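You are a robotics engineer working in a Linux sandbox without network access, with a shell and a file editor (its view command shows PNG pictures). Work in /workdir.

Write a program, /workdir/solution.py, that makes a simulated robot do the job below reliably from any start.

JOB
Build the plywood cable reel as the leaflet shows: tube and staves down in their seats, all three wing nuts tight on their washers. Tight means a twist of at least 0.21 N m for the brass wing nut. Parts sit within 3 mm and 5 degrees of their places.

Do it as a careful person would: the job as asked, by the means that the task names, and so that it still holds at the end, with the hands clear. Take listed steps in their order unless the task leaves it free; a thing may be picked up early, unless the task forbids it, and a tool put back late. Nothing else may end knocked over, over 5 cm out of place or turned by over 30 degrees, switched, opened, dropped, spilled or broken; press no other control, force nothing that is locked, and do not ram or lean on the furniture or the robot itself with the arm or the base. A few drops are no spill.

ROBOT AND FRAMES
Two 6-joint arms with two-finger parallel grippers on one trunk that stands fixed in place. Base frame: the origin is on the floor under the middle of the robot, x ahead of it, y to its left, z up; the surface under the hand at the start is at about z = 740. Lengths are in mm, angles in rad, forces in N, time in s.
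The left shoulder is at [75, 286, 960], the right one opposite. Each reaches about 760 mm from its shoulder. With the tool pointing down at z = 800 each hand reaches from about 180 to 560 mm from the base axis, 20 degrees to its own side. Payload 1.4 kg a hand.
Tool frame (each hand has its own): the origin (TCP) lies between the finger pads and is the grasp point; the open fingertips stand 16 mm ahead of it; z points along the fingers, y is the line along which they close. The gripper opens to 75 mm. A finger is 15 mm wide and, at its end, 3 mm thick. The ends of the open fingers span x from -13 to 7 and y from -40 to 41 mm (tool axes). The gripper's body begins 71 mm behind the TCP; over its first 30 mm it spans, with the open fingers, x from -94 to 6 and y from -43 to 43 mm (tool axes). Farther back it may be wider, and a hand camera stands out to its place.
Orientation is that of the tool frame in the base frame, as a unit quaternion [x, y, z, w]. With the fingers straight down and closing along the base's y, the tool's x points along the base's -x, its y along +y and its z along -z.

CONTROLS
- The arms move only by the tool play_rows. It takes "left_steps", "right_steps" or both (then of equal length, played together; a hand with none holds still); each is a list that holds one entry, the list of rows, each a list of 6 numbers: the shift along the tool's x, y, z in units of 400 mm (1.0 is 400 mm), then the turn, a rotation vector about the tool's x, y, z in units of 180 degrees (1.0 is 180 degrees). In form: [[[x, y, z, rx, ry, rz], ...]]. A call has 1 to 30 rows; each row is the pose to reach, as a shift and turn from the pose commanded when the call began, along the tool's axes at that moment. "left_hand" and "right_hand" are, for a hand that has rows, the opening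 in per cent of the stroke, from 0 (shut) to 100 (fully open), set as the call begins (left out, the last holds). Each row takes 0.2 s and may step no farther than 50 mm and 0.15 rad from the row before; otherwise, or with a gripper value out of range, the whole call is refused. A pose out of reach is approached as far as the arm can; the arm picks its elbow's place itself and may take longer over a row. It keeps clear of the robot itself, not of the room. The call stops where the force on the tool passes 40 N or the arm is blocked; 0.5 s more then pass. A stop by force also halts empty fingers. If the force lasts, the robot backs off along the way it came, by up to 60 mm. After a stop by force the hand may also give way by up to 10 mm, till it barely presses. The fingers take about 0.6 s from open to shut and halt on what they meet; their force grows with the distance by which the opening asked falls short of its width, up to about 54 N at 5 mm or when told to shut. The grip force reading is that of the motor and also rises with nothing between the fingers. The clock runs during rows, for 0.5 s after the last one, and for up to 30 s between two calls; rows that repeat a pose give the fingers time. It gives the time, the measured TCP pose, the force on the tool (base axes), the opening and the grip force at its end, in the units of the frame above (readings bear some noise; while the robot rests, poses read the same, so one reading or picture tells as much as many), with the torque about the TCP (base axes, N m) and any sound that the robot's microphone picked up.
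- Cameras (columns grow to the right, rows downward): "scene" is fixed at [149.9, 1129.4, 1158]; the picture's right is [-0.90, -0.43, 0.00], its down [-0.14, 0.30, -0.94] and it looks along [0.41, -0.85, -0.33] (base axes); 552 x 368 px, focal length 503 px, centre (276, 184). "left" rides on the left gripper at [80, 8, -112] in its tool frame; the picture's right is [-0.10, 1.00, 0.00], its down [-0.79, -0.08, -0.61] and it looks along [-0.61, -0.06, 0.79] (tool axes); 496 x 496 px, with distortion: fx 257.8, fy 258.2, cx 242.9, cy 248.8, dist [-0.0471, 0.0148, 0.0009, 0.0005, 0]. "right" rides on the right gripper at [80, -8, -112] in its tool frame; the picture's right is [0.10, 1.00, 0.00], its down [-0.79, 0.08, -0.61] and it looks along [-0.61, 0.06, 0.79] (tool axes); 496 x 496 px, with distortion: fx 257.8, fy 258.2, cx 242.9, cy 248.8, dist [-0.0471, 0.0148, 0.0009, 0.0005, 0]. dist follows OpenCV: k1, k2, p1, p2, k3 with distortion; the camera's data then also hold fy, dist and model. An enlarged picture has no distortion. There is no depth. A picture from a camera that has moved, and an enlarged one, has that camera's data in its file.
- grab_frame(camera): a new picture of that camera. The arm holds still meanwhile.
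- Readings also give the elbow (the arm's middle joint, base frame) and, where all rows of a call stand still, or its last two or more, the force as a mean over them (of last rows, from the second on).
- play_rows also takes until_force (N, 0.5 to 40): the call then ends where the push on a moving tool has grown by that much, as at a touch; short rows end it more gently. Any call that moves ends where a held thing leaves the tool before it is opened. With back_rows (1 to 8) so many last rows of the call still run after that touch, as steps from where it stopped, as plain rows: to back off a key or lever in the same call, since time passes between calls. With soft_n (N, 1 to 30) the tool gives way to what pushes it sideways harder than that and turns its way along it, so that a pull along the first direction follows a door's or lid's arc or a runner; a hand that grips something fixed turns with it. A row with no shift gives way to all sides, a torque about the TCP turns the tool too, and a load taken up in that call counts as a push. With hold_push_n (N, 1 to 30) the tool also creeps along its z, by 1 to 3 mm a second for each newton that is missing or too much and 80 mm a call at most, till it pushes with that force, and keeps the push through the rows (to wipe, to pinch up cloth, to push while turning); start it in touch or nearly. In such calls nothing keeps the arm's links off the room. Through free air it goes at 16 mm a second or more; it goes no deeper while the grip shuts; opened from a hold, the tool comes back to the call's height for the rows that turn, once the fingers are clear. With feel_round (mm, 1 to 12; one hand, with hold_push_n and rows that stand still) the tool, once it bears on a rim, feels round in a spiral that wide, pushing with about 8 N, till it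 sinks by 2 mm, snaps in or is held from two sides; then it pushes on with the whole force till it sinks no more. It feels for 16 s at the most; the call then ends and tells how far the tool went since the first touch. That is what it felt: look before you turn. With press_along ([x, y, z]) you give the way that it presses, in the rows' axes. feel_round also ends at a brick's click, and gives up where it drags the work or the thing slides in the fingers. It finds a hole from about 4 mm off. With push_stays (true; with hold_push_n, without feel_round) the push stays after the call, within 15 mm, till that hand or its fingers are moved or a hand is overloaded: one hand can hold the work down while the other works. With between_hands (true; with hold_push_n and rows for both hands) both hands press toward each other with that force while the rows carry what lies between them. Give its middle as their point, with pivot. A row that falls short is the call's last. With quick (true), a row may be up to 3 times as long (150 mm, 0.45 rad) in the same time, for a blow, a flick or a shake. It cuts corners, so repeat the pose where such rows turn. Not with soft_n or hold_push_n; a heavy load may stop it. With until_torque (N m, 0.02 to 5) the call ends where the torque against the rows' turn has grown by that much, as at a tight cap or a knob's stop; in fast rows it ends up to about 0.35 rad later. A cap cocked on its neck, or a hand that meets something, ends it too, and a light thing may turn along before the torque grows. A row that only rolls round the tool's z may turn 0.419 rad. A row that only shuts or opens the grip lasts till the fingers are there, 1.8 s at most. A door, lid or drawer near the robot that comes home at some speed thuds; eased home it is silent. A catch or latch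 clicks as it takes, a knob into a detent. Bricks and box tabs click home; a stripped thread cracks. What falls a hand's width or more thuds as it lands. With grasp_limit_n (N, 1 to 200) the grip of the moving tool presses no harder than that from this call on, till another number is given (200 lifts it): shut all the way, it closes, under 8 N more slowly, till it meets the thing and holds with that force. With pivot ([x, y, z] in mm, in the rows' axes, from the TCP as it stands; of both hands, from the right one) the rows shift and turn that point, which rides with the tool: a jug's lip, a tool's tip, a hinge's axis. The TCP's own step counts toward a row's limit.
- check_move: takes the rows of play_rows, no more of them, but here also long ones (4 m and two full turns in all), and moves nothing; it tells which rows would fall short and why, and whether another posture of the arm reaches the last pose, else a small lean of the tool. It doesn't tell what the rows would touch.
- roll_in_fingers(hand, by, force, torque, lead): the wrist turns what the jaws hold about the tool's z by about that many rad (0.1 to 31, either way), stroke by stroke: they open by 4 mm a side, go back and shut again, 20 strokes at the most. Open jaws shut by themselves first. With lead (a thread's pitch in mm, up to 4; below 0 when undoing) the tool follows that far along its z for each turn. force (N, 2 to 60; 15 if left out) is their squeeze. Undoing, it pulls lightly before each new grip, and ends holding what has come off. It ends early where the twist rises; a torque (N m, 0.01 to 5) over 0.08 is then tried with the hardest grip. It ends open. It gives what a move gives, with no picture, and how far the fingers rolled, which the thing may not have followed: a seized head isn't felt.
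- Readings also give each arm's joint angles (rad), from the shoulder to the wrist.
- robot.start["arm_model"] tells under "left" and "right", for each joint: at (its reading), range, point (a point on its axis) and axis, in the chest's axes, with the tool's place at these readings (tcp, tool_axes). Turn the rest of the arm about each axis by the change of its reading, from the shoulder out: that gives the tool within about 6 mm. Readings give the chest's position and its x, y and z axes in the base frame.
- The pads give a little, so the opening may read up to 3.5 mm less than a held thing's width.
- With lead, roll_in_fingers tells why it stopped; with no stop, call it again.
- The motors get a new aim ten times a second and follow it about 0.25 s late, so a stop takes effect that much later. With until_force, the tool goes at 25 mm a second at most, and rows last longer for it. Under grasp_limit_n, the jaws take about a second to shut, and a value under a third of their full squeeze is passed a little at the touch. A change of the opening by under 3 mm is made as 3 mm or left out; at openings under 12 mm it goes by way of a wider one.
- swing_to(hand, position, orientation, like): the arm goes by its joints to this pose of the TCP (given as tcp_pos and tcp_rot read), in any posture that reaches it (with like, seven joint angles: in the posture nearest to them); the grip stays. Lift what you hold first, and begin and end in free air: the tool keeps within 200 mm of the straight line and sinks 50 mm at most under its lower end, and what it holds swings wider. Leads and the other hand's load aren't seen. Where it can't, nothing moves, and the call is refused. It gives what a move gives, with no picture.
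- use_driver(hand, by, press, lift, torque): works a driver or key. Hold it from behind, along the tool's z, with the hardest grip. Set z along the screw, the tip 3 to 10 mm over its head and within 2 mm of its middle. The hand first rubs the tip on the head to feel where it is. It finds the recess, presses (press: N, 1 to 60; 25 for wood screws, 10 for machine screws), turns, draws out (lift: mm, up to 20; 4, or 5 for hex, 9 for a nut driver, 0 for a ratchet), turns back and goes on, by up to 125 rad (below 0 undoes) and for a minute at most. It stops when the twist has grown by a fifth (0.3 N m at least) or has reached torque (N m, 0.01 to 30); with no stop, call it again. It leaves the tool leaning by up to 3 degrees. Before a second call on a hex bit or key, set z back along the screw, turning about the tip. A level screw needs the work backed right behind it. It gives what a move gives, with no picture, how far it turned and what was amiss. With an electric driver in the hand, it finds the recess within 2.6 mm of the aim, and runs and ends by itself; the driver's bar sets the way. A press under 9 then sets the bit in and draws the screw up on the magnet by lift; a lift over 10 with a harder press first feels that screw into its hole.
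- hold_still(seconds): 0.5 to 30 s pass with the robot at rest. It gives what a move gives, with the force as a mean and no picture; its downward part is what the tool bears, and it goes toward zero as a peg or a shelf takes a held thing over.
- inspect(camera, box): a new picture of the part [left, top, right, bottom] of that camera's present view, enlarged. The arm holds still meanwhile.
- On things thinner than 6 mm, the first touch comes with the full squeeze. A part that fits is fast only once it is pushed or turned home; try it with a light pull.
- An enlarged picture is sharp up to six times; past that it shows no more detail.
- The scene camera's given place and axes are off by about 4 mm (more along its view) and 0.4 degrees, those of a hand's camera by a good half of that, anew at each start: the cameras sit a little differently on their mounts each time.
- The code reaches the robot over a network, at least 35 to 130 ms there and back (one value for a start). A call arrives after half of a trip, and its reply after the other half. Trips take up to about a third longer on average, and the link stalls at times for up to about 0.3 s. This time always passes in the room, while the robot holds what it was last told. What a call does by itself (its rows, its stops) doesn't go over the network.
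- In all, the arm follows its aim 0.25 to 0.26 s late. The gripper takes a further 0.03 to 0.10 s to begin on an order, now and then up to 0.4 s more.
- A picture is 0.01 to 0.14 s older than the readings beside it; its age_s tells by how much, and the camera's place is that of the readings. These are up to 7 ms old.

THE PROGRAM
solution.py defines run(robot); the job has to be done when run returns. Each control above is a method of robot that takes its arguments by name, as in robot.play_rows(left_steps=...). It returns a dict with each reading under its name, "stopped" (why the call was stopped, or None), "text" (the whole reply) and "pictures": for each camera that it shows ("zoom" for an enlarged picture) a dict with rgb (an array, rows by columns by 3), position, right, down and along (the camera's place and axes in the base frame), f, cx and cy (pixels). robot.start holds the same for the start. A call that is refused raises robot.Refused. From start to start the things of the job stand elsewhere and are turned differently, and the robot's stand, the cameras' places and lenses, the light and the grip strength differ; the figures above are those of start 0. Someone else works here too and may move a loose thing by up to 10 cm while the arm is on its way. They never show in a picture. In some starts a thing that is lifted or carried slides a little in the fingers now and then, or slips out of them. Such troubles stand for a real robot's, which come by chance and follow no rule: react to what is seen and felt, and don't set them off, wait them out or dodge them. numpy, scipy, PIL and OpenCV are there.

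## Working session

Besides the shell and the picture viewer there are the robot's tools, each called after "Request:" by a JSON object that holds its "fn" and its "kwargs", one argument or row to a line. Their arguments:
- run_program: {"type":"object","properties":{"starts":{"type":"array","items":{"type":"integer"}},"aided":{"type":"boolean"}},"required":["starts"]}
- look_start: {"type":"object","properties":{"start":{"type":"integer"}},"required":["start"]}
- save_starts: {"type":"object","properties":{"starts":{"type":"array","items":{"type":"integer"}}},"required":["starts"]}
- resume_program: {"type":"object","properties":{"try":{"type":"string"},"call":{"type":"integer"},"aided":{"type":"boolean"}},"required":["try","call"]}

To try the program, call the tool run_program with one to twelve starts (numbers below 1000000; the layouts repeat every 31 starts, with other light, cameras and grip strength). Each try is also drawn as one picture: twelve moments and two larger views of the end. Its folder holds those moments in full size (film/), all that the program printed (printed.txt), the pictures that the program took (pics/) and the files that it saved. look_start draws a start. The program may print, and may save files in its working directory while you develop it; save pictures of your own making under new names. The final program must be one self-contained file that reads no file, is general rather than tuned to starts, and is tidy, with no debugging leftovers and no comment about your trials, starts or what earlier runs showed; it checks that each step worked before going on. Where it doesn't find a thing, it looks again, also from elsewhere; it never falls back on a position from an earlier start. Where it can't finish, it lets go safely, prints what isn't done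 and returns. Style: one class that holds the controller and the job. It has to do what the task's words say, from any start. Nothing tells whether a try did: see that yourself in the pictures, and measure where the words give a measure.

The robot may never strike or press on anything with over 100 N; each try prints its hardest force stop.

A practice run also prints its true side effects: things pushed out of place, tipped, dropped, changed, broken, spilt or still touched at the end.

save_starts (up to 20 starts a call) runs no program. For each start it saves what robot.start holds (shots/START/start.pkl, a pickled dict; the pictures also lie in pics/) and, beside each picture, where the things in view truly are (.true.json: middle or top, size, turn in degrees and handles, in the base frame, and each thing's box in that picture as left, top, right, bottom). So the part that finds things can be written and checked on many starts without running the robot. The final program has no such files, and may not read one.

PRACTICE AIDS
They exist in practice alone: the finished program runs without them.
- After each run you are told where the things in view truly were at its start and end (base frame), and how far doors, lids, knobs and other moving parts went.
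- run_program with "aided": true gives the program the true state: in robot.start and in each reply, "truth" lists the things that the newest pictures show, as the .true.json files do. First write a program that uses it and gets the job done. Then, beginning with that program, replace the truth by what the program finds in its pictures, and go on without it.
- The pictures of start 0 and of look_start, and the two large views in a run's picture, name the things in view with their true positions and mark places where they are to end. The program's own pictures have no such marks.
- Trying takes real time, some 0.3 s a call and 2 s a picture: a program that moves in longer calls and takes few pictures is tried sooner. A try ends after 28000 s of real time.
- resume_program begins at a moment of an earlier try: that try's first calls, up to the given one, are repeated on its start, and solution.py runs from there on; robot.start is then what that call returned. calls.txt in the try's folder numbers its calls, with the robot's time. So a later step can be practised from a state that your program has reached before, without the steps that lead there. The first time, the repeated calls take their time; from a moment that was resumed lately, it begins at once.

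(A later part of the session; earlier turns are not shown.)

```bash
cd /workdir; cat src/c_vision.py src/d_estimate.py
```

```text
# ---------------------------------------------------------------- pictures

def make_view(camera, picture):
    """An undistorted picture with its pinhole model."""
    rgb, f, centre = picture["rgb"], picture["f"], np.array([picture["cx"], picture["cy"]])
    if "dist" in picture:
        lens = np.array([[f, 0, centre[0]], [0, picture["fy"], centre[1]], [0, 0, 1]])
        rgb = cv2.undistort(rgb, lens, np.array(picture["dist"], float), None, lens * [[1, 1, 1], [1, f / lens[1, 1], 1], [1, 1, 1]])
    return SimpleNamespace(camera=camera, rgb=rgb, f=f, centre=centre, size=np.array(rgb.shape[1::-1]),
                           smooth=cv2.GaussianBlur(rgb.astype(np.float32), (0, 0), 0.7), chamfer=None, colours=None)


def stated_pose(picture):
    T = shift(*picture["position"])
    T[:3, :3] = Rotation.from_matrix(np.array([picture["right"], picture["down"], picture["along"]]).T).as_matrix()
    return T


def project(view, points):
    return points[..., :2] / np.maximum(points[..., 2:], 5.0) * view.f + view.centre


def pixel_at(view, pixels):
    """Rows and columns of the pixels, and whether each shows the room rather than the robot or nothing."""
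    inside = ((pixels > 2) & (pixels < view.size - 3)).all(-1)
    column, row = np.moveaxis(np.clip(pixels + 0.5, 0, view.size - 1).astype(np.int32), -1, 0)
    return row, column, inside & ~view.hidden[row, column]


def colour_maps(view):
    """For each pixel, how much it looks like wood, blue paint, brass, steel and the bare table."""
    if view.colours is None:
        rgb = view.smooth / view.white
        hue, saturation, value = cv2.split(cv2.cvtColor(rgb.astype(np.float32) + 0.02, cv2.COLOR_RGB2HSV))

        def ramp(x, none, full):
            return np.clip((x - none) / (full - none), 0, 1)

        view.colours = np.array([
            ramp(hue, 8, 18) * ramp(hue, 48, 42) * ramp(saturation, 0.18, 0.3) * ramp(value, 0.3, 0.5),
            ramp(hue, 190, 203) * ramp(hue, 245, 232) * ramp(saturation, 0.22, 0.36),
            ramp(hue, 36, 43) * ramp(hue, 80, 68) * ramp(saturation, 0.14, 0.3) * ramp(value, 0.3, 0.5),
            ramp(saturation, 0.24, 0.15) * ramp(value, 1.1, 1.3) * (1 - 0.5 * ramp(value, 1.8, 2.2)),
            ramp(saturation, 0.24, 0.15) * ramp(value, 1.5, 1.3) * ramp(value, 0.45, 0.6)])
    return view.colours


def chamfer_maps(view):
    """For each of eight directions, the distance from every pixel to the nearest edge of about that direction."""
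    if view.chamfer is None:
        dx, dy = (cv2.Sobel(view.smooth, cv2.CV_32F, i, 1 - i) for i in (1, 0))
        size = dx * dx + dy * dy
        strongest = size.argmax(-1)[..., None]
        dx, dy, size = (np.take_along_axis(a, strongest, -1)[..., 0] for a in (dx, dy, size))
        floor = max(14.0, 2.5 * np.sqrt(np.median(size)))
        edge = cv2.Canny(dx.astype(np.int16), dy.astype(np.int16), floor, 2 * floor, L2gradient=True) > 0
        direction = np.arctan2(dx, -dy) * 8 / PI
        view.chamfer = np.array([
            cv2.distanceTransform((~edge | (np.abs(wrap(direction - k, 8)) > 1.0)).astype(np.uint8), cv2.DIST_L2, 3)
            for k in range(8)])
    return view.chamfer


def facing(edges, eyes):
    """Which edges would show from eyes (in the shape's frame) if nothing stood before them."""
    place, _, a, b, _ = edges.transpose(1, 0, 2)
    sees_a, sees_b = eyes @ a.T > dot(a, place), eyes @ b.T > dot(b, place)
    return np.where(dot(a, b) < 0.8, sees_a | sees_b, sees_a ^ sees_b)


def distinct(view, edges, pose):
    """Which edges are not the faint lower edge of a side that shows as a mere line."""
    place, _, a, b, widths = edges.transpose(1, 0, 2)
    sight = invert(pose)[:3, 3] - place
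    strips = widths[:, :2] * np.c_[dot(sight, a), dot(sight, b)] * view.f / dot(sight, sight)[:, None]
    lower = np.minimum(a @ pose[:3, :3].T @ view.up, b @ pose[:3, :3].T @ view.up) < -0.7
    return ~lower | (strips.max(1) > np.maximum(4.0, 2.2 * view.f / norm(sight)))


def unblocked(starts, eye, shape):
    """Which straight lines from starts to eye (in the shape's frame) pass the shape by."""
    ray = eye - starts + 1e-9
    crossings = (np.array([shape.low, shape.high])[:, None] - starts) / ray
    enter, leave = np.maximum(crossings.min(0).max(1), 0), np.minimum(crossings.max(0).min(1), 1)
    near = leave > enter
    free = np.ones(len(starts), bool)
    if near.any():
        share = enter[near, None] + (leave - enter)[near, None] * np.linspace(0.02, 1, 48) ** 1.5
        free[near] = shape.distance(starts[near, None] + share[..., None] * ray[near, None]).min(1) > -0.1
    return free


def match(view, shape, edges, poses, tolerance):
    """How well the shape at each of the poses (in the camera's frame) explains the picture, and how much of it shows."""
    places = carry(poses, edges[:, 0])
    pixels = project(view, places)
    run = project(view, places + 0.1 * edges[:, 1] @ np.swapaxes(poses[:, :3, :3], 1, 2)) - pixels
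    direction = np.rint(np.arctan2(run[..., 1], run[..., 0]) * 8 / PI).astype(int) % 8
    row, column, shown = pixel_at(view, pixels)
    front = facing(edges, invert(poses)[:, :3, 3])
    reach = np.maximum(1.3, tolerance * view.f / np.maximum(places[..., 2], 20))
    close = 1 / (1 + (chamfer_maps(view)[direction, row, column] / reach) ** 2)
    seen = (front & shown).sum(1)
    score = (close * (front & shown)).sum(1) / (seen + 2)
    if shape.colour is not None:
        row, column, shown = pixel_at(view, project(view, carry(poses, shape.inside)))
        score *= 0.4 + 0.6 * (colour_maps(view)[shape.colour, row, column] * shown).sum(1) / (shown.sum(1) + 0.5)
    return score, seen / (front.sum(1) + 1e-9)


def colour_share(view, shape, pose, edges):
    """How much of what lies just inside the edges has the shape's colour."""
    if shape.colour is None:
        return 1.0
    depth = np.minimum(edges[:, 4, :2] / 2, 3.0)
    inner = edges[:, 0] - edges[:, 2] * depth[:, 1:] - edges[:, 3] * depth[:, :1]
    row, column, _ = pixel_at(view, project(view, carry(pose, inner)))
    maps = colour_maps(view)[:, row, column]
    return np.mean(1 - maps[:STEEL].max(0) if shape.colour == STEEL else maps[shape.colour])


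def anneal(score, shape, spread, finest, rng, count=400):
    """Searches the twists of the shape within the covariance spread for the one that scores best."""
    root = np.linalg.cholesky(spread + 1e-12 * np.eye(6))
    sample = shape.outline[::max(1, len(shape.outline) // 40)]
    motion = np.concatenate([np.broadcast_to(np.eye(3), (len(sample), 3, 3)), np.cross(sample[:, None], np.eye(3)).transpose(0, 2, 1)], 2) @ root
    sizes, axes = np.linalg.eigh(np.einsum("nij,nik->jk", motion, motion) / len(sample))
    sizes, root = np.sqrt(np.maximum(sizes, 1e-12)), root @ axes
    tolerance = max(finest, sizes.max() / 2.5)
    trials = rng.normal(size=(2 * count, 6))
    trials[0] = 0
    while True:
        scores = score(trials @ root.T, tolerance)
        order = np.argsort(0.004 * dot(trials, trials) - scores)
        if tolerance < 0.7 * finest:
            return root @ trials[order[0]], scores[order[0]]
        best = trials[order[:count // 10]]
        trials = best[(rng.random(count) ** 2 * len(best)).astype(int)]
        trials = np.vstack([best, trials + rng.normal(size=trials.shape) * np.minimum(0.5, 0.6 * tolerance / sizes)])
        tolerance *= 0.72


def edge_offsets(view, shape, edges, pose, reach):
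    """Looks for each edge along its normal. Gives the pixels off, their slope for a twist, and which were found."""
    place, tangent, a, b, _ = edges.transpose(1, 0, 2)
    R, eye = pose[:3, :3], invert(pose)[:3, 3]
    points = carry(pose, place)
    pixels = project(view, points)
    along = unit(project(view, points + 0.01 * tangent @ R.T) - pixels)
    across = along[:, ::-1] * [1, -1]
    sees_a, sees_b = dot(eye - place, a) > 0, dot(eye - place, b) > 0
    higher = (a - b) @ R.T @ view.up
    own_a = np.where(sees_a & sees_b, higher > 0, sees_a)
    inward = -np.where(own_a[:, None], b, a)
    across *= np.sign(dot(project(view, points + 0.01 * inward @ R.T) - pixels, across) + 1e-15)[:, None]
    steps = np.arange(-np.ceil(reach) - 1, np.ceil(reach) + 1.1, 0.5)
    grid = (pixels[:, None] + steps[:, None] * across[:, None]).astype(np.float32)
    profile = sum(cv2.remap(view.smooth, *np.moveaxis(grid + np.float32(k * along[:, None]), -1, 0), cv2.INTER_LINEAR,
                            borderMode=cv2.BORDER_REPLICATE) for k in (-1, 0, 1)) / 3
    rise = profile[:, 2:] - profile[:, :-2]
    steps, strength = steps[1:-1], norm(rise)
    weight = np.sqrt(strength) * np.exp(-0.5 * (steps / (0.6 * reach)) ** 2)
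    if shape.colour is not None:
        signed = (sees_a ^ sees_b) | (np.abs(higher) > 0.5)
        weight *= np.where(signed[:, None] & (rise @ TINTS[shape.colour] < 0), 0.4, 1.0)
    peak = (strength[:, 1:-1] >= strength[:, :-2]) & (strength[:, 1:-1] > strength[:, 2:]) & (strength[:, 1:-1] > 5)
    index, each = (weight[:, 1:-1] * peak).argmax(1) + 1, np.arange(len(edges))
    before, top, after = (strength[each, index + k] for k in (-1, 0, 1))
    offsets = steps[index] + 0.25 * (before - after) / np.minimum(before - 2 * top + after, -1e-6)
    pull = np.c_[across, -dot(across, points[:, :2]) / points[:, 2]] * (view.f / points[:, 2:]) @ R
    return offsets, np.c_[pull, np.cross(place, pull)], peak.any(1)


def fit_edges(view, shape, edges, pose, spread, start, reach):
    """The twist from pose that lays the edges on those of the picture, its information, and the share that fits."""
    prior, estimate = np.linalg.inv(spread), start
    grain = np.hypot(0.5, 0.12 * view.f / norm(spot(pose, shape.centre)))
    for reach in np.geomspace(max(reach, 3 * grain), 3 * grain, 4):
        offsets, slope, found = edge_offsets(view, shape, edges, pose @ twist(estimate), reach)
        known, step = untwist(invert(pose @ twist(estimate)) @ pose), np.zeros(6)
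        for scale in (reach / 2, reach / 3, reach / 4):
            miss = offsets - slope @ step
            weight = found / (1 + (miss / scale) ** 2) ** 2 / grain ** 2 / max(1.0, np.sqrt(len(edges) / 12))
            information = slope.T @ (slope * weight[:, None])
            step = np.linalg.solve(information + prior, slope.T @ (weight * offsets) + prior @ known)
        estimate = untwist(twist(estimate) @ twist(step))
    return estimate, information, found & (np.abs(offsets - slope @ step) < 1.6 * grain)


# ---------------------------------------------------------------- the controller and the job

class Trouble(Exception):
    """A step did not work."""


# A joint truly stands at its reading plus six terms: offset, flex under weight, gain, backlash against the motor,
# backlash against weight, and a rest that changes as the arm moves.
JOINT_ERROR_SPREAD = np.array([[30, 30, 35, 40, 40, 60], [0.1, 3, 4, 6, 6, 6], [10] * 6, [2, 1.5, 1.5, 1.5, 1.5, 1.5],
                               [0.1, 3, 2, 2, 2, 2], [1.0, 1.0, 1.2, 1.5, 1.5, 1.5]]) / 1000
MIDDLE_JOINTS = np.array([0, 0.4, 0.2, 0.7, 0, 0])
# Per joint, the lead of the command: bias, friction, friction per N m of weight, share of the load's pull.
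LAG_GUESS = np.array([[0, 0.005, 0, 1], [0, 0.003, 0.0024, 1], [0, 0.006, 0.002, 1], [0, 0.011, 0, 1], [0, 0.008, 0, 1],
                      [0, 0.010, 0, 1]])
LAG_SPREAD = np.array([[0.004, 0.002, 0.0003, 0.3]] * 6)
PLAY = 0.002
PULSE_GAIN = np.array([0.4, 0.55, 0.6, 0.4, 0.35, 0.4])
PULSE_NOISE = np.array([0.0012, 0.0025, 0.0025, 0.0008, 0.0008, 0.0008])
JOINT_SETS = np.array([[number >> j & 1 for j in range(6)] for number in range(1, 64)], float)
PICTURE_NOISE = np.array([0.1, 0.1, 0.1, 0.001, 0.001, 0.001])
# Heading, radius, height, lean and roll of the tool.
SURVEY_STATIONS = {
    "left": [(-0.75, 300, 1000, 0.1, 0.2), (-0.6, 420, 1020, 0.42, -0.2), (-0.25, 350, 1020, 0.25, 0.0),
             (0.0, 430, 1010, 0.45, 0.25), (0.5, 360, 1020, 0.3, -0.3), (0.1, 260, 1000, 0.05, 0.0)],
    "right": [(0.0, 260, 1000, 0.05, 0.0), (-0.1, 430, 1010, 0.45, -0.25), (0.25, 350, 1020, 0.25, 0.0),
              (0.4, 430, 1010, 0.45, 0.2), (0.85, 420, 1020, 0.45, 0.0), (0.7, 300, 1000, 0.1, -0.2)]}
MAP_STEP = 4.0
MAP_AXES = np.arange(150, 830, MAP_STEP), np.arange(-620, 860, MAP_STEP)
OTHER = {"left": "right", "right": "left"}
JOINT_LEVERS = np.array([400, 400, 350, 240, 200, 120])
PLATFORM_FRONT = 125.0
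REST_HEIGHT = 25.0
TRANSIT_GAP = 25.0
HOVER = 50.0
POISE = 6.0
SWEEP = 160.0
STATION_RADIUS = 395.0
REGRASP_COST = 8.0
# A nut's thread, its height over the rod's tip when it meets the washer, and the twist (N m) for each rad beyond that.
PITCH = 1.0
NUT_HOME = -11.0
NUT_STIFFNESS = 0.5
TIGHT = 0.35
WING_CLEARANCE = 41.0
# Per kind: the height of the seat over the reel, how far above it the part first meets its guide, how closely it has to
# be aimed there (level, tilt, yaw), and the way in (outward, upward), which ends where the part is let go.
SEATINGS = {kind: SimpleNamespace(height=height, guide=guide, aim=aim, entry=entry)
            for kind, height, guide, aim, entry in [
                ("tube", -GROOVE, GROOVE, (0.4, 0.015, 1.0), [(0, 45), (0, 22), (0, 0)]),
                ("stave", -GROOVE, GROOVE, (0.5, 0.012, 0.01), [(25, 35), (0, 22), (0, 0)]),
                ("top", 132, 27, (0.6, 0.015, 0.012), [(0, 60), (0, 43), (0, 0)]),
                ("hub", 132, 15, (0.5, 0.02, 0.012), [(0, 48), (0, 30), (0, 0)]),
                ("washer", 134, 13, (0.8, 0.06, 1.0), [(0, 45), (0, 28), (0, RIB)]),
                ("nut", 136, 11, (0.7, 0.03, 0.1), [(0, 42), (0, 25), (0, 2)])]}
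PARTS = ["reel", "top", "stave 0", "stave 1", "stave 2", "hub", "tube", "washer 0", "washer 1", "washer 2", "nut 0", "nut 1",
         "nut 2"]
KINDS = {"reel": reel_shape, "top": top_shape, "stave": stave_shape, "hub": hub_shape, "tube": tube_shape,
         "washer": washer_shape, "board": board_shape, "ribs": ribs_shape, "nut": nut_shape, "rod": rod_shape}


def map_cells(places):
    return tuple(np.clip(np.rint((places[..., i] - axis[0]) / MAP_STEP).astype(int), 0, len(axis) - 1)
                 for i, axis in enumerate(MAP_AXES))


def strain(slack):
    """The cost of coming near the end of a joint."""
    return 4 * np.clip(1 - slack / 0.3, 0, 1) ** 2


class ReelBuilder:
    """Keeps one joint estimate of the arms' errors and the things' poses, and builds the reel with it."""

    def __init__(self, robot):
        self.robot = robot
        self.rng = np.random.default_rng(0)
        self.shapes = {kind: make() for kind, make in KINDS.items()}
        self.covariance = np.zeros((0, 0))
        self.nodes, self.things, self.arms, self.lenses, self.whites = {}, {}, {}, {}, {}
        self.kept = None
        for hand, side in SIDE.items():
            self.anchor(hand + " base", None, shift(60, 300 * side, 960), [5, 5, 4, 0.01, 0.014, 0.005])
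            q, base = self.joint_reading(robot.start, hand), shift(60, 300 * side, 960)
            mount = invert(base @ arm_frames(q)[6]) @ stated_pose(robot.start["pictures"][hand])
            self.anchor(hand + " camera", hand, mount, [1.5, 1.5, 1.5, 0.003, 0.003, 0.003])
            self.arms[hand] = SimpleNamespace(
                base=base, mount=mount, pictures=1, q=q, command=q, way=np.zeros(6), extra=np.zeros((6, 2)), held=None, way_out=[], clear=75,
                opening=robot.start[hand + "_opening"], errors=np.zeros((6, 6)), at=self.extend(36),
                lag=LAG_GUESS.copy(), lag_spread=np.array([np.diag(row ** 2) for row in LAG_SPREAD]))
            self.covariance[self.arms[hand].at, self.arms[hand].at] = np.diag(JOINT_ERROR_SPREAD.ravel() ** 2)
        self.anchor("scene camera", None, stated_pose(robot.start["pictures"]["scene"]), [3, 3, 6, 0.005, 0.005, 0.005])
        for camera, picture in robot.start["pictures"].items():
            self.lenses[camera] = make_view(camera, picture)

    # ------------------------------------------------------------ the estimate

    def extend(self, count):
        self.covariance = np.pad(self.covariance, (0, count))
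        return slice(len(self.covariance) - count, len(self.covariance))

    def anchor(self, name, parent, pose, spread):
        """Starts the estimate of a pose over its parent afresh; spread is a covariance or six deviations."""
        at = self.nodes[name].at if name in self.nodes else self.extend(6)
        self.nodes[name] = SimpleNamespace(parent=parent, pose=pose, at=at)
        self.covariance[at] = self.covariance[:, at] = 0
        self.covariance[at, at] = spread if np.ndim(spread) == 2 else np.diag(np.square(spread))

    def loosen(self, name, spread):
        at = self.nodes[name].at
        self.covariance[at, at] += spread

    def error_terms(self, hand, q):
        arm = self.arms[hand]
        torque = sum(weight_torques(q, *self.load(hand)))
        return np.stack(np.broadcast_arrays(1.0, torque, q - MIDDLE_JOINTS, arm.way, np.tanh(torque / 0.05), 1.0), -2)

    def true_joints(self, hand, q):
        return q + (self.error_terms(hand, q) * self.arms[hand].errors).sum(-2)

    def load(self, hand):
        """The mass in the hand, and its place in the tool's frame."""
        name = self.arms[hand].held
        if name is None:
            return 0.0, np.zeros(3)
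        return self.things[name].shape.mass, spot(self.nodes[name].pose, self.things[name].shape.centre)

    def linearised(self, name):
        """The pose of a hand, camera or thing in the room, and how its twist follows the estimate's errors."""
        if name is None:
            return EYE, np.zeros((6, len(self.covariance)))
        if name in SIDE:
            arm = self.arms[name]
            terms = self.error_terms(name, arm.q)
            q = arm.q + (terms * arm.errors).sum(0)
            parent, own, at = name + " base", arm_frames(q)[6], arm.at
            effect = (arm_screws(q)[:, None] * terms).reshape(6, 36)
        else:
            node = self.nodes[name]
            parent, own, at, effect = node.parent, node.pose, node.at, np.eye(6)
        pose, slope = self.linearised(parent)
        slope = adjoint(invert(own)) @ slope
        slope[:, at] += effect
        return pose @ own, slope

    def pose(self, name):
        return self.linearised(name)[0]

    def centre(self, name):
        return spot(self.pose(name), self.things[name].shape.centre)

    def relative(self, name, frame):
        (pose, slope), (frame_pose, frame_slope) = self.linearised(name), self.linearised(frame)
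        pose = invert(frame_pose) @ pose
        return pose, slope - adjoint(invert(pose)) @ frame_slope

    def reparent(self, name, parent):
        """Lets the thing ride with another parent from now on."""
        pose, slope = self.relative(name, parent)
        node = self.nodes[name]
        node.parent, node.pose = parent, pose
        self.covariance[node.at] = slope @ self.covariance
        self.covariance[:, node.at] = self.covariance @ slope.T

    def absorb(self, name, frame, measured, information):
        """Corrects the estimate by a measured pose of a thing in a frame."""
        noise = np.diag(PICTURE_NOISE ** 2)
        information = information @ np.linalg.inv(np.eye(6) + noise @ information)
        applied = np.zeros(len(self.covariance))
        for _ in range(3):
            pose, slope = self.relative(name, frame)
            lever = self.covariance @ slope.T
            gain = lever @ np.linalg.solve(np.eye(6) + information @ slope @ lever, information)
            step = gain @ (untwist(invert(pose) @ measured) + slope @ applied) - applied
            applied += step
            for node in self.nodes.values():
                node.pose = node.pose @ twist(step[node.at])
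            for arm in self.arms.values():
                arm.errors += step[arm.at].reshape(6, 6)
        self.covariance -= gain @ lever.T
        self.covariance = (self.covariance + self.covariance.T) / 2

    def set_joints(self, hand, q):
        """Notes new joint readings; the farther a joint has turned, the less is known of its unexplained error."""
        arm = self.arms[hand]
        moved = np.abs(q - arm.q)
        keep = np.exp(-(moved + 0.3 * moved.max()) / 0.4 - 0.03 * np.minimum(moved / 0.003, 1))
        at = np.arange(arm.at.stop - 6, arm.at.stop)
        self.covariance[at] *= keep[:, None]
        self.covariance[:, at] *= keep
        self.covariance[at, at] += (1 - keep ** 2) * JOINT_ERROR_SPREAD[5] ** 2
        arm.errors[5] *= keep
        arm.q = q

    @staticmethod
    def joint_reading(reply, hand):
        side = SIDE[hand]
        q = (np.delete(reply[hand + "_joint angles"], 2) - np.array([0, 0, PI / 2, 0, PI / 2, 0])) * [-side, 1, 1, 1, side, -side]
        tool = shift(60, 300 * side, 960) @ arm_frames(q)[6]
        slope = tool[:3, :3] @ arm_screws(q)[:3]
        return q + slope.T @ np.linalg.solve(slope @ slope.T + 350.0 ** 2 * np.eye(3) / 4, reply[hand + "_tcp_pos"] - tool[:3, 3])
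```

```bash
cd /workdir; cat src/e_look.py
```

```text
    # ------------------------------------------------------------ looking

    def shoot(self, camera, points=None):
        """Takes a picture; with points of the room, an enlarged one of just these."""
        if points is None:
            picture = self.robot.grab_frame(camera=camera)["pictures"][camera]
        else:
            lens = self.lenses[camera]
            pixels = np.clip(project(lens, carry(invert(self.pose(camera + " camera")), points)), 0, lens.size)
            low, high = pixels.min(0) - 12, pixels.max(0) + 12
            half = lens.size / 2 * np.clip(((high - low) / lens.size).max(), 1 / 5, 1)
            middle = np.clip((low + high) / 2, half, lens.size - half)
            frame = [int(x) for x in (*(middle - half), *(middle + half))]
            picture = self.robot.inspect(camera=camera, box=frame)["pictures"]["zoom"]
        view = make_view(camera, picture)
        if camera in SIDE:
            arm, stated = self.arms[camera], invert(self.arms[camera].base) @ stated_pose(picture)
            arm.pictures += 1
            arm.mount = arm.mount @ twist(untwist(invert(arm_frames(arm.q)[6] @ arm.mount) @ stated) / arm.pictures)
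            self.note_joints(camera, arm_joints(stated @ invert(arm.mount)))
        view.joints = {hand: (arm.q, arm.way.copy()) for hand, arm in self.arms.items()}
        self.orient(view)
        view.hidden = self.robot_mask(view)
        if points is None:
            self.whites[camera] = self.table_colour(view)
        view.white = self.whites[camera]
        return view

    def orient(self, view):
        view.pose, slope = self.linearised(view.camera + " camera")
        view.up, view.spread = view.pose[2, :3], slope @ self.covariance @ slope.T

    def revisit(self, views):
        """Yields earlier pictures, each with the estimate set to the posture in which it was taken."""
        present = {hand: (arm.q, arm.way) for hand, arm in self.arms.items()}

        def assume(joints):
            for hand, (q, way) in joints.items():
                self.set_joints(hand, q)
                self.arms[hand].way = way.copy()

        try:
            for view in views:
                assume(view.joints)
                self.orient(view)
                yield view
        finally:
            assume(present)

    def robot_mask(self, view):
        mask = np.zeros(view.size[::-1], np.uint8)
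        for hand, arm in self.arms.items():
            tool = invert(view.pose) @ self.pose(hand)
            for piece in gripper_pieces(arm.opening):
                corners = carry(tool, piece)
                if corners[:, 2].max() > 10:
                    cv2.fillConvexPoly(mask, cv2.convexHull(np.clip(project(view, corners), -3e4, 3e4).astype(np.int32)), 1)
            if hand != view.camera:
                balls = self.arm_balls(hand, self.true_joints(hand, arm.q)[None], arm.opening)[0]
                balls = balls[balls[:, 3] > 8.9]
                for place, radius in zip(carry(invert(view.pose), balls[:, :3]), balls[:, 3]):
                    if place[2] > radius:
                        cv2.circle(mask, project(view, place).astype(int).tolist(), int(radius * view.f / place[2]), 1, -1)
        grow = 2 * int(np.clip(view.f / 90, 3, 16)) + 1
        return cv2.dilate(mask, np.ones((grow, grow), np.uint8)) > 0

    def table_colour(self, view):
        """The colour of the bare table, which the camera's cast and brightness are judged by."""
        x, y = np.meshgrid(np.arange(320, 760, 10.0), np.arange(-450, 700, 10.0))
        row, column, shown = pixel_at(view, project(view, carry(invert(view.pose), np.c_[x.ravel(), y.ravel(), np.full(x.size, TABLE)])))
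        if shown.sum() < 50:
            return self.whites.get(view.camera, np.median(view.smooth, axis=(0, 1)))
        colours = view.smooth[row[shown], column[shown]]
        grey = colours[np.ptp(colours, axis=1) < 0.3 * colours.max(1)]
        return np.median(grey if len(grey) > 30 else colours, axis=0)

    def visible_edges(self, view, name, shape, pose):
        """The edges of the shape, at a pose in the camera's frame, that nothing known hides."""
        edges = shape.edges[facing(shape.edges, invert(pose)[:3, 3]) & distinct(view, shape.edges, pose)]
        edges = edges[pixel_at(view, project(view, carry(pose, edges[:, 0])))[2]]
        blockers = [(shape, pose)] + [(self.things[other].shape, invert(view.pose) @ self.pose(other))
                                      for other in self.others(name)]
        for blocker, where in blockers:
            starts = carry(invert(where) @ pose, edges[:, 0] + 0.25 * (edges[:, 2] + edges[:, 3]))
            edges = edges[unblocked(starts, invert(where)[:3, 3], blocker)]
        return edges

    def measure(self, view, name, shape, pose, spread):
        """Fits the shape near a pose in the camera's frame. Gives None where too little of it is in sight."""
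        edges = self.visible_edges(view, name, shape, pose)
        if len(edges) < 12:
            return None
        scale = view.f / norm(spot(pose, shape.centre))
        lever = np.c_[np.ones((1, 3)), np.full((1, 3), shape.radius * 0.7)]
        about = adjoint(shift(*-shape.centre))
        doubt = np.sqrt(np.linalg.eigvalsh(lever.T * (about @ spread @ about.T) * lever).max())
        estimate = np.zeros(6)
        if doubt * scale > 2.5 and doubt > 0.7:
            sample = shape.edges if np.trace(spread[3:, 3:]) > 0.2 ** 2 else edges
            sample = sample[self.rng.permutation(len(sample))[:260]]
            estimate = anneal(lambda twists, tolerance: match(view, shape, sample, pose @ twist(twists), tolerance)[0],
                              shape, spread, max(0.5, 1.5 / scale), self.rng)[0]
            edges = self.visible_edges(view, name, shape, pose @ twist(estimate))
            if len(edges) < 12:
                return SimpleNamespace(quality=0.0, surprise=0.0, count=0, edges=edges, good=np.zeros(len(edges), bool), pose=pose)
        estimate, information, good = fit_edges(view, shape, edges, pose, spread, estimate, np.clip(2 * doubt * scale, 3, 7))
        fitted = pose @ twist(estimate)
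        quality = good.mean() * np.clip(0.3 + 1.4 * colour_share(view, shape, fitted, edges), 0, 1)
        return SimpleNamespace(pose=fitted, twist=estimate, information=information, edges=edges, good=good,
                               count=good.sum(), quality=quality, surprise=estimate @ np.linalg.solve(spread, estimate))

    def observe(self, view, name, slack=None):
        """Corrects the estimate by what the picture shows of a thing, allowing for the covariance slack if need be.

        Gives True where the thing is seen, False where it should be and is not, None where it is hidden.
        """
        shape, frame = self.things[name].shape, view.camera + " camera"
        self.orient(view)
        pose, slope = self.relative(name, frame)
        spread = slope @ self.covariance @ slope.T + np.diag(PICTURE_NOISE ** 2)
        fit, extra = self.measure(view, name, shape, pose, spread), 0.0
        if fit is None:
            return None
        if slack is not None and (fit.quality < 0.8 or fit.surprise > 20):
            wider = self.measure(view, name, shape, pose, spread + slack)
            if wider and (wider.quality > fit.quality + 0.08 or fit.surprise > 30):
                fit, extra = wider, slack
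        self.note_fit(view, name, fit)
        if fit.quality < 0.5 or fit.surprise > 45:
            return None if len(fit.edges) < 30 else False
        self.loosen(name, extra)
        known = np.linalg.solve(spread + extra, fit.twist)
        measured = fit.pose @ twist(np.linalg.solve(fit.information + 0.02 * np.linalg.inv(spread + extra), known))
        self.absorb(name, frame, measured, fit.information)
        return True

    def slack(self, name):
        """How far a thing may have gone from its estimate unnoticed: in the fingers, in its seat, or lying loose."""
        thing, pose = self.things[name], self.pose(name)
        if self.nodes[name].parent in SIDE:
            A = adjoint(invert(self.nodes[name].pose))
            return A @ np.diag(np.square([3, 1, 3, 0.03, 0.12, 0.05])) @ A.T
        if thing.kind == "rod":
            return None
        if thing.seat is not None:
            return self.room_spread(name, pose, 0.6, 0.5, 0.005, 0.8 if thing.kind == "nut" else 0.01)
        return self.room_spread(name, pose, 5, 0.3, 0.004, 8 / thing.shape.radius if thing.shape.period else 0.002)

    def surroundings(self, name):
        outline = carry(self.pose(name), self.things[name].shape.outline)
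        return np.vstack([outline + step for step in 12 * np.r_[np.eye(3), -np.eye(3)]])

    def look(self, camera, names, points=None):
        """Observes things in a picture of some points, by default of the first thing. Gives what was seen of each."""
        view = self.shoot(camera, self.surroundings(names[0]) if points is None else points)
        return {name: self.observe(view, name, self.slack(name)) for name in names}

    def note_fit(self, view, name, fit):
        pass

    def room_spread(self, name, pose, level, height, tilt, yaw):
        """The covariance of a thing at a pose whose centre may be off by these deviations in the room's axes."""
        shape = self.shapes[kind_of(name)]
        A = adjoint(invert(pose) @ shift(*spot(pose, shape.centre)))
        return A @ np.diag(np.square([level, level, height, tilt, tilt, yaw])) @ A.T

    def register(self, name, pose, spread, parent=None):
        kind = kind_of(name)
        failed = self.things[name].failed if name in self.things else []
        self.things[name] = SimpleNamespace(kind=kind, shape=self.shapes[kind], lost=False, seat=None, grasp=None,
                                            failed=failed)
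        self.anchor(name, parent, pose, spread)

    # ------------------------------------------------------------ finding things

    def others(self, name):
        return [other for other, thing in self.things.items() if other != name and not thing.lost]

    def explained(self, view, name, floor):
        """The pixels that other known things cover, as far as they stand out over a floor."""
        mask = np.zeros(view.size[::-1], np.uint8)
        for other in self.others(name):
            shape = self.things[other].shape
            if shape.colour is not None:
                for part in shape.parts:
                    places = carry(self.pose(other), part)
                    corners = carry(invert(view.pose), places)
                    if corners[:, 2].min() > 10 and (floor < TABLE + 50 or places[:, 2].max() > floor + 5):
                        cv2.fillConvexPoly(mask, cv2.convexHull(np.rint(project(view, corners)).astype(np.int32)), 1)
        return cv2.dilate(mask, np.ones((5, 5), np.uint8)) > 0

    def overlaps(self, name, pose):
        inside = carry(pose, self.shapes[kind_of(name)].inside)
        return any(np.mean(self.things[other].shape.distance(carry(invert(self.pose(other)), inside)) < 0.5) > 0.25
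                   for other in self.others(name))

    def vote(self, views, name, points, colour, doubt, floor=TABLE):
        """The share of the pictures that show a colour at points of the room; one where they are covered counts as doubt."""
        votes, voters = np.zeros(points.size // 3, np.float32), np.full(points.size // 3, 0.3, np.float32)
        for view in views:
            row, column, shown = pixel_at(view, project(view, carry(invert(view.pose), points.reshape(-1, 3))))
            covered = self.explained(view, name, floor)[row, column]
            votes += shown * ~covered * colour_maps(view)[colour, row, column]
            voters += shown * np.where(covered, doubt, 1.0)
        return (votes / voters).reshape(points.shape[:-1])

    def likely_places(self, views, name, rest, floor, near=None, reach=np.inf):
        """Poses on a level surface at which the pictures agree on the colour and outline of a thing, best first."""
        shape = self.shapes[kind_of(name)]
        xs, ys = MAP_AXES
        if near is not None:
            xs, ys = (axis[np.abs(axis - middle) < reach + shape.radius] for axis, middle in zip((xs, ys), near))
        if min(len(xs), len(ys)) < 3:
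            return []
        grid = np.stack(np.meshgrid(xs, ys, indexing="ij"), -1)
        centred = shift(*-spot(rest, shape.centre)[:2]) @ rest
        inside, around = (carry(centred, points) for points in (shape.inside, shape.around))
        heights = np.unique(np.round(inside[:, 2] / 30), return_inverse=True)[1]
        levels = np.array([inside[heights == i, 2].mean() for i in range(heights.max() + 1)])
        around = around[np.abs(around[:, 2, None] - levels).min(1) < 6]
        points = np.array([np.dstack([grid, np.full(grid.shape[:2], floor + level)]) for level in levels])
        layers, size = self.vote(views, name, points, shape.colour, 0.3, floor) ** 1.5, int(shape.radius / 4) + 6
        yaws = np.arange(0, 2 * PI, PI / 12) if shape.radius > 30 and shape.period > 3 else np.zeros(1)
        scores = np.zeros((len(yaws),) + grid.shape[:2])
        for i, yaw in enumerate(yaws):
            kernels = np.zeros((len(levels), 2 * size + 1, 2 * size + 1), np.float32)
            for points, weight in ((inside, 1.0), (around, -0.6)):
                cells = np.rint(carry(turn("z", yaw), points)[:, :2] / 4).astype(int) + size
                np.add.at(kernels, (np.abs(points[:, 2, None] - levels).argmin(1), *cells.T), weight / max(1, len(points)))
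            scores[i] = sum(cv2.filter2D(a, -1, k, borderType=cv2.BORDER_REPLICATE) for a, k in zip(layers, kernels))
        best = ndimage.gaussian_filter(scores.max(0), 0.7)
        peaks = np.argwhere((best == ndimage.maximum_filter(best, max(5, int(shape.radius / 10)))) & (best > 0.03))
        if not len(peaks):
            return []
        peaks = peaks[np.argsort(-best[tuple(peaks.T)])[:40]]
        poses = np.array([shift(*grid[i, j], floor) @ turn("z", yaws[scores[:, i, j].argmax()]) @ centred for i, j in peaks])
        fits, shares = np.array([match(view, shape, shape.edges[::3], invert(view.pose) @ poses, 2 + shape.radius / 20)
                                 for view in views]).transpose(1, 0, 2)
        merits = best[tuple(peaks.T)] * ((fits * shares).sum(0) / (shares.sum(0) + 0.5)) ** 2
        return [pose for pose in poses[np.argsort(-merits)] if not self.overlaps(name, pose)]

    def best_views(self, views, name, pose, count):
        """The pictures that show most of a thing at a pose."""
        shape = self.shapes[kind_of(name)]
        merits = []
        for view in views:
            seen = invert(view.pose) @ pose
            share = len(self.visible_edges(view, name, shape, seen)) / max(1, facing(shape.edges, invert(seen)[:3, 3]).sum())
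            steep = 0.4 + abs(unit(view.pose[:3, 3] - pose[:3, 3])[2])
            merits.append(share ** 2 * steep * view.f / norm(spot(seen, shape.centre)) * (share > 0.25))
        return [views[i] for i in np.argsort(merits)[::-1][:count] if merits[i] > 0.1 * max(merits)]

    def try_place(self, views, name, pose, level, height, tilt):
        """Fits a thing of unknown turn near a pose to the pictures that show it best. Gives the quality and the pose."""
        shape = self.shapes[kind_of(name)]
        views = self.best_views(views, name, pose, 3)
        round_about = shape.period < 3
        yaw = 0.002 if round_about else 0.3 if shape.radius > 30 else 1.8
        sample = shape.edges[self.rng.permutation(len(shape.edges))[:300]]
        best = 0.0, pose

        def spread(view, pose, *deviations):
            A = adjoint(invert(pose) @ view.pose)
            return self.room_spread(name, pose, *deviations) + A @ view.spread @ A.T

        for first in views[:2]:
            seen = invert(first.pose) @ pose
            finest = max(0.5, 1.5 * norm(seen[:3, 3]) / first.f)

            def score(twists, tolerance):
                value, share = match(first, shape, sample, seen @ twist(twists), tolerance)
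                return value * np.minimum(1, 3 * share)

            seen = seen @ twist(anneal(score, shape, spread(first, pose, level, height, tilt, yaw), finest, self.rng, 300)[0])
            if round_about and shape.period:
                turned = seen @ turn("z", np.arange(0, shape.period, 0.025))
                seen = turned[match(first, shape, shape.edges, turned, 1.5 * finest)[0].argmax()]
            found, qualities = first.pose @ seen, []
            for view in sorted(views, key=lambda view: view is not first):
                fit = self.measure(view, name, shape, invert(view.pose) @ found,
                                   spread(view, found, 2.5, max(1.5, height / 2), max(0.015, tilt / 3), 0.04))
                qualities.append(fit.quality if fit else 0.0)
                if view is first and fit:
                    found = view.pose @ fit.pose
            best = max(best, (float(np.mean(qualities) + np.median(qualities)) / 2, found), key=lambda result: result[0])
            if best[0] > 0.75:
                break
        return best

    def find(self, views, name, stances, near=None, reach=np.inf, least=0.55):
        """Searches the pictures for a thing in each of some stances (rest, height of the floor, looseness of its tilt)."""
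        shape = self.shapes[kind_of(name)]
        best = SimpleNamespace(quality=0.0)
        for rest, floor, tilt in stances:
            height = 1.0 + 60 * tilt
            for guess in self.likely_places(views, name, rest, floor, near, reach)[:4]:
                quality, pose = self.try_place(views, name, guess, 4 + shape.radius / 15, height, tilt)
                if quality > best.quality and not self.overlaps(name, pose):
                    best = SimpleNamespace(quality=quality, pose=pose, rest=rest, floor=floor, tilt=tilt, height=height)
                if best.quality > 0.75:
                    break
            if best.quality > 0.8:
                break
        self.note_find(name, best)
        if best.quality < least:
            return False
        pose = best.pose if best.tilt > 0.05 else standing(shape, best.pose, best.rest, best.floor)
        self.register(name, pose, self.room_spread(name, pose, 12, best.height / 2, best.tilt, 0.08))
        for view in self.revisit(self.best_views(views, name, pose, 9)):
            self.observe(view, name)
        for view in self.revisit(views):
            self.orient(view)
        return True

    def note_find(self, name, best):
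        pass

    def map_table(self, views):
        """Notes where the table is, and where the top flange's rest may stand on it."""
        cells = np.stack(np.meshgrid(*MAP_AXES, [TABLE], indexing="ij"), -1)[:, :, 0]
        under = {name: thing.shape.distance(carry(invert(self.pose(name)), cells + (self.centre(name)[2] - TABLE) * UP))
                 for name, thing in self.things.items() if not thing.lost}
        table = (self.vote(views, None, cells, BARE, 0.0) > 0.45) | (np.min(list(under.values()), 0) < 14)
        wood = np.minimum(*(self.vote(views, None, cells + height * UP, WOOD, 0.1) for height in (15, 24))) > 0.4
        wood = ndimage.binary_opening(wood & (under["top"] < 130), iterations=1) | (norm((cells - self.centre("top"))[..., :2]) < 120)
        table = ndimage.binary_opening(ndimage.binary_fill_holes(ndimage.binary_closing(table | wood, iterations=3)), iterations=4)
        self.inland = ndimage.distance_transform_edt(np.pad(table, 1))[1:-1, 1:-1] * MAP_STEP
        self.off_rest, self.off_back = (
            (ndimage.distance_transform_edt(~area) - ndimage.distance_transform_edt(area)) * MAP_STEP
            for area in (wood, ~table & (cells[..., 0] > 620) & (np.abs(cells[..., 1] - 150) < 600)))

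    def place_board(self):
        """The washers lie in a row on ribs, on the far half of their board."""
        places = np.array([self.centre(name) for name in self.others(None) if kind_of(name) == "washer"])
        middle = (places.max(0) + places.min(0)) / 2
        row = places[places[:, 1].argmax()] - places[places[:, 1].argmin()]
        pose = shift(*middle[:2], TABLE) @ turn("z", np.arctan2(-row[0], row[1])) @ shift(-35)
        self.register("board", pose, self.room_spread("board", pose, 1, 0.5, 0.002, 0.01))
        self.register("ribs", EYE, np.full(6, 1e-3), "board")
```

```bash
cd /workdir; cat src/f_move.py
```

```text
    # ------------------------------------------------------------ moving

    def solve(self, hand, tools):
        """The joint readings at which the tool truly stands at a pose, or at each of many."""
        true = arm_joints(invert(self.nodes[hand + " base"].pose) @ tools)
        reachable = np.isfinite(true).all(-1)
        q = true.copy()
        for _ in range(3 if true.size < 3000 else 1):
            q[reachable] += true[reachable] - self.true_joints(hand, q[reachable])
        return q

    def lag_terms(self, hand, q, way):
        """What the command must lead a joint by is made of a bias, friction, friction from weight, and the load's pull."""
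        own, carried = weight_torques(q, *self.load(hand))
        return np.stack(np.broadcast_arrays(1.0, way, way * np.abs(own + carried), -carried / STIFFNESS), -1)

    def lead(self, hand, q, way):
        """The command that holds the joints at q, or just turns them the given ways."""
        return q + dot(self.lag_terms(hand, q, way), self.arms[hand].lag)

    def send(self, commands, opening=None, **options):
        """Plays rows of joint commands, for one hand or both."""
        rows = {}
        for hand, joints in commands.items():
            rows[hand], last = [], self.arms[hand].command
            for q in np.clip(joints, LOWEST + 0.004, HIGHEST - 0.004):
                rows[hand] += list(subdivided(last, q, 3 if options.get("quick") else 1))
                last = q
        length = max(map(len, rows.values()))
        rows = {hand: np.array(joints + joints[-1:] * (length - len(joints))) for hand, joints in rows.items()}
        if opening is not None:
            options.update({hand + "_hand": float(np.clip(opening / 0.75, 0, 100)) for hand in rows})
        for first in range(0, length, 30):
            for hand, joints in rows.items():
                arm, joints = self.arms[hand], joints[first:first + 30]
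                steps = untwist(invert(arm_frames(arm.command)[6]) @ arm_frames(joints)[6])
                options[hand + "_steps"] = [(steps / [400, 400, 400, PI, PI, PI]).tolist()]
                arm.command = joints[-1]
            reply = self.robot.play_rows(**options)
            self.read(reply)
            if reply["stopped"] or "out of reach" in reply["text"]:
                for hand in rows:
                    self.resync(hand)
                raise Trouble("the move was cut short: " + (reply["stopped"] or "out of reach"))

    def play(self, paths, free=True, press=0.0, focus=np.zeros(3), **options):
        """Moves the hands along paths of joint readings, bearing down with a force at a point of the tool.

        In free air the joints' lag is learned from the outcome.
        """
        commands = {}
        for hand, path in paths.items():
            ways, way, last = [], np.zeros(6), self.arms[hand].q
            for q in path:
                turning = np.abs(q - last) > PLAY
                way, last = np.where(turning, np.sign(q - last), way), np.where(turning, q, last)
                ways.append(way)
            path = np.vstack([path, path[-1:]])
            bearing = weight_torques(path, press / 9.81, focus)[1] / STIFFNESS
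            commands[hand] = self.lead(hand, path, np.array(ways + ways[-1:])) + bearing
        paths = {hand: np.vstack([self.arms[hand].q, path]) for hand, path in paths.items()}
        self.send(commands, **options)
        for hand, path in paths.items():
            arm = self.arms[hand]
            for j in range(6):
                far = path[np.abs(path[:, j] - path[-1, j]) > 0.02, j]
                if len(far) and abs(arm.q[j] - far[-1]) > 0.01:
                    arm.way[j] = np.sign(arm.q[j] - far[-1])
                    arm.extra[j] = 0
                    if free:
                        self.learn_lag(hand, j)

    def read(self, reply):
        for hand, arm in self.arms.items():
            self.note_joints(hand, self.joint_reading(reply, hand))
            arm.opening, arm.torque = reply[hand + "_opening"], reply[hand + "_ft_torque"]

    def note_joints(self, hand, q):
        arm = self.arms[hand]
        moved = np.abs(q - arm.q) > 0.0007
        arm.way = np.clip(arm.way + moved * (q - arm.q) / PLAY, -1, 1)
        if moved.any():
            self.set_joints(hand, q)
        arm.q = q

    def learn_lag(self, hand, j):
        arm = self.arms[hand]
        terms = self.lag_terms(hand, arm.q, arm.way)[j]
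        arm.lag_spread[j] += np.diag(np.square([0.001, 0.0003, 0, 0]))
        lever = arm.lag_spread[j] @ terms
        gain = lever / (terms @ lever + 0.004 ** 2)
        arm.lag[j] += gain * np.clip(arm.command[j] - arm.q[j] - terms @ arm.lag[j], -0.03, 0.03)
        arm.lag_spread[j] -= np.outer(gain, lever)

    def resync(self, hand):
        """After a stop the robot's own command is unknown; a swing to where the hand stands sets it again."""
        arm = self.arms[hand]
        arm.command = arm.q
        for height in (0, 3, 8):
            command = self.lead(hand, arm.q, 0.0)
            tool = shift(z=height) @ arm.base @ arm_frames(np.clip(command, LOWEST + 0.01, HIGHEST - 0.01))[6]
            try:
                reply = self.robot.swing_to(hand=hand, position=tool[:3, 3].tolist(),
                                            orientation=Rotation.from_matrix(tool[:3, :3]).as_quat().tolist())
            except self.robot.Refused:
                continue
            self.read(reply)
            arm.command = arm.q if reply["stopped"] else arm_joints(invert(arm.base) @ tool)
            if not reply["stopped"]:
                return

    def glide(self, hand, waypoints, step=7.0, **options):
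        """Moves the tool along straight lines, by about step mm a row."""
        tools, last = [], self.pose(hand)
        for goal in waypoints:
            move = untwist(invert(last) @ goal)
            count = int(max(norm(move[:3]), 200 * norm(move[3:])) / step) + 1
            tools += list(last @ twist(np.linspace(0, 1, count + 1)[1:, None] * move))
            last = goal
        path = self.solve(hand, np.array(tools))
        if joint_slack(path).min() < -0.02:
            raise Trouble("a pose is out of reach")
        self.play({hand: path}, **options)

    def nudge(self, hand, wanted):
        """Turns sticking joints by a few mrad, with a short pulse beyond their friction, and learns what that takes."""
        arm = self.arms[hand]
        before, way = arm.q, np.sign(wanted)
        side, each = (way > 0).astype(int), np.arange(6)
        pulse = self.lead(hand, before, 1.25 * way) + way * arm.extra[each, side] + wanted / PULSE_GAIN
        self.send({hand: np.array([pulse, self.lead(hand, before + wanted, 0.0)])})
        got = way * (arm.q - before)
        short = (np.abs(wanted) - got) / PULSE_GAIN
        arm.extra[each, side] += np.abs(way) * np.where(got < 0.0005, np.clip(short, 0.003, 0.008), 0.35 * short)
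        arm.extra = np.clip(arm.extra, -0.012, 0.025)

    def offsets(self, hand, goal, focus):
        """The shift and turn (room axes) from a point of the tool to its goal, and how the joints move that point."""
        tool = self.pose(hand)
        A = adjoint(invert(shift(*spot(tool, focus))) @ tool)
        return A @ untwist(invert(tool) @ goal), A @ arm_screws(self.true_joints(hand, self.arms[hand].q))

    def settle(self, hand, goal, allowed, focus=np.zeros(3), tries=7):
        """Brings a point of the tool to its goal within what is allowed in level, height, tilt and yaw.

        Where no height is given, it brings the point to where a turn of the shoulder alone lowers it onto the goal.
        Gives how many corrections that took.
        """
        level, height, tilt, yaw = allowed
        weights = 1 / np.array([level, level, height or 1, tilt, tilt, yaw])
        for count in range(tries):
            error, slope = self.offsets(hand, goal, focus)
            if height is None:
                if not 0.3 * POISE < -error[2] < 2 * POISE:
                    self.lower(hand, -error[2] - POISE, focus)
                    continue
                share = slope[:, 1] / slope[2, 1]
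                error, slope = error - share * error[2], slope - np.outer(share, slope[2])
            error, slope = weights * error, weights[:, None] * slope
            if max(norm(error[:2]), abs(error[2]), norm(error[3:5]), abs(error[5])) < 1:
                return count
            steps = np.linalg.pinv(slope * JOINT_SETS[:, None], 1e-6) @ error * JOINT_SETS
            noise = norm(slope.T) * 0.6 * (PULSE_NOISE * JOINT_SETS + 0.2 * np.abs(steps))
            step = steps[np.argmin(norm(steps @ slope.T - error) ** 2 + norm(noise) ** 2 + norm(steps / 0.04) ** 2)]
            if np.abs(step).max() > 0.025:
                self.play({hand: self.arms[hand].q + np.array([step / 2, step])})
            else:
                self.nudge(hand, step * 0.014 / max(0.014, np.abs(step).max()))
        return tries

    def poised(self, hand, goal):
        """The pose a little above the goal from which a turn of the shoulder alone lowers the tool onto it."""
        base = self.nodes[hand + " base"].pose
        true = arm_joints(invert(base) @ goal)
        if joint_slack(true) < -0.2:
            raise Trouble("a pose is out of reach")
        true[1] -= POISE / (norm((goal - base)[:2, 3]) - 20)
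        return base @ arm_frames(true)[6]

    def lower(self, hand, depth, focus=np.zeros(3)):
        """Lowers a point of the tool by the shoulder alone, so that friction keeps the other joints where they are."""
        angle = -depth / self.offsets(hand, self.pose(hand), focus)[1][2, 1]
        shares = np.minimum(np.arange(1, abs(depth) / 4 + 2) * 4 / abs(depth), 1)
        shoulder = np.eye(6)[1]
        self.send({hand: self.lead(hand, self.arms[hand].q + shares[:, None] * angle * shoulder, np.sign(angle) * shoulder)})

    def relax(self, hand):
        """Takes all push out of the arm."""
        self.send({hand: self.lead(hand, self.arms[hand].q[None], 0.0)})

    def set_jaws(self, hand, opening, force=200):
        self.send({hand: self.arms[hand].command[None]}, opening, grasp_limit_n=force)

    def paced(self, corners, first=12.0, last=8.0, fastest=42.0):
        """Rows along straight lines in joint space, short near both ends; a radian counts as 330 mm."""
        fine = np.vstack([corners[:1]] + [np.linspace(a, b, 21)[1:] for a, b in zip(corners, corners[1:])])
        tools = arm_frames(fine)[6]
        steps = untwist(invert(tools[:-1]) @ tools[1:])
        along = np.r_[0, np.cumsum(np.maximum(norm(steps[:, :3]), 330 * norm(steps[:, 3:])) + 1e-6)]
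        rate = 1 / np.minimum(np.minimum(first + along, last + (along[-1] - along)), fastest)
        time = np.r_[0, np.cumsum(np.diff(along) * (rate[1:] + rate[:-1]) / 2)]
        moments = np.linspace(0, time[-1], int(time[-1] + 0.7) + 2)[1:] if time[-1] > 1 else time[-1:]
        return np.array([np.interp(moments, time, joint) for joint in fine.T]).T

    def move(self, hand, goal, opening=None):
        """Brings the joints through free air to the given readings."""
        if joint_slack(goal) < 0:
            raise Trouble("a pose is out of reach")
        self.play({hand: self.route(hand, goal, max(self.arms[hand].opening, opening or 0))}, opening=opening)

    def park(self, hand):
        heading = 0.6 * SIDE[hand]
        goal = arm_joints(pointing(polar(250, heading, 40), heading, 0.2))
        if np.abs(goal - self.arms[hand].q).max() > 0.1:
            self.move(hand, goal)

    def travel(self, hand, tool, opening=None):
        """Brings the tool through free air to a pose, with the other arm out of the way."""
        self.park(OTHER[hand])
        self.move(hand, self.solve(hand, tool), opening)
```

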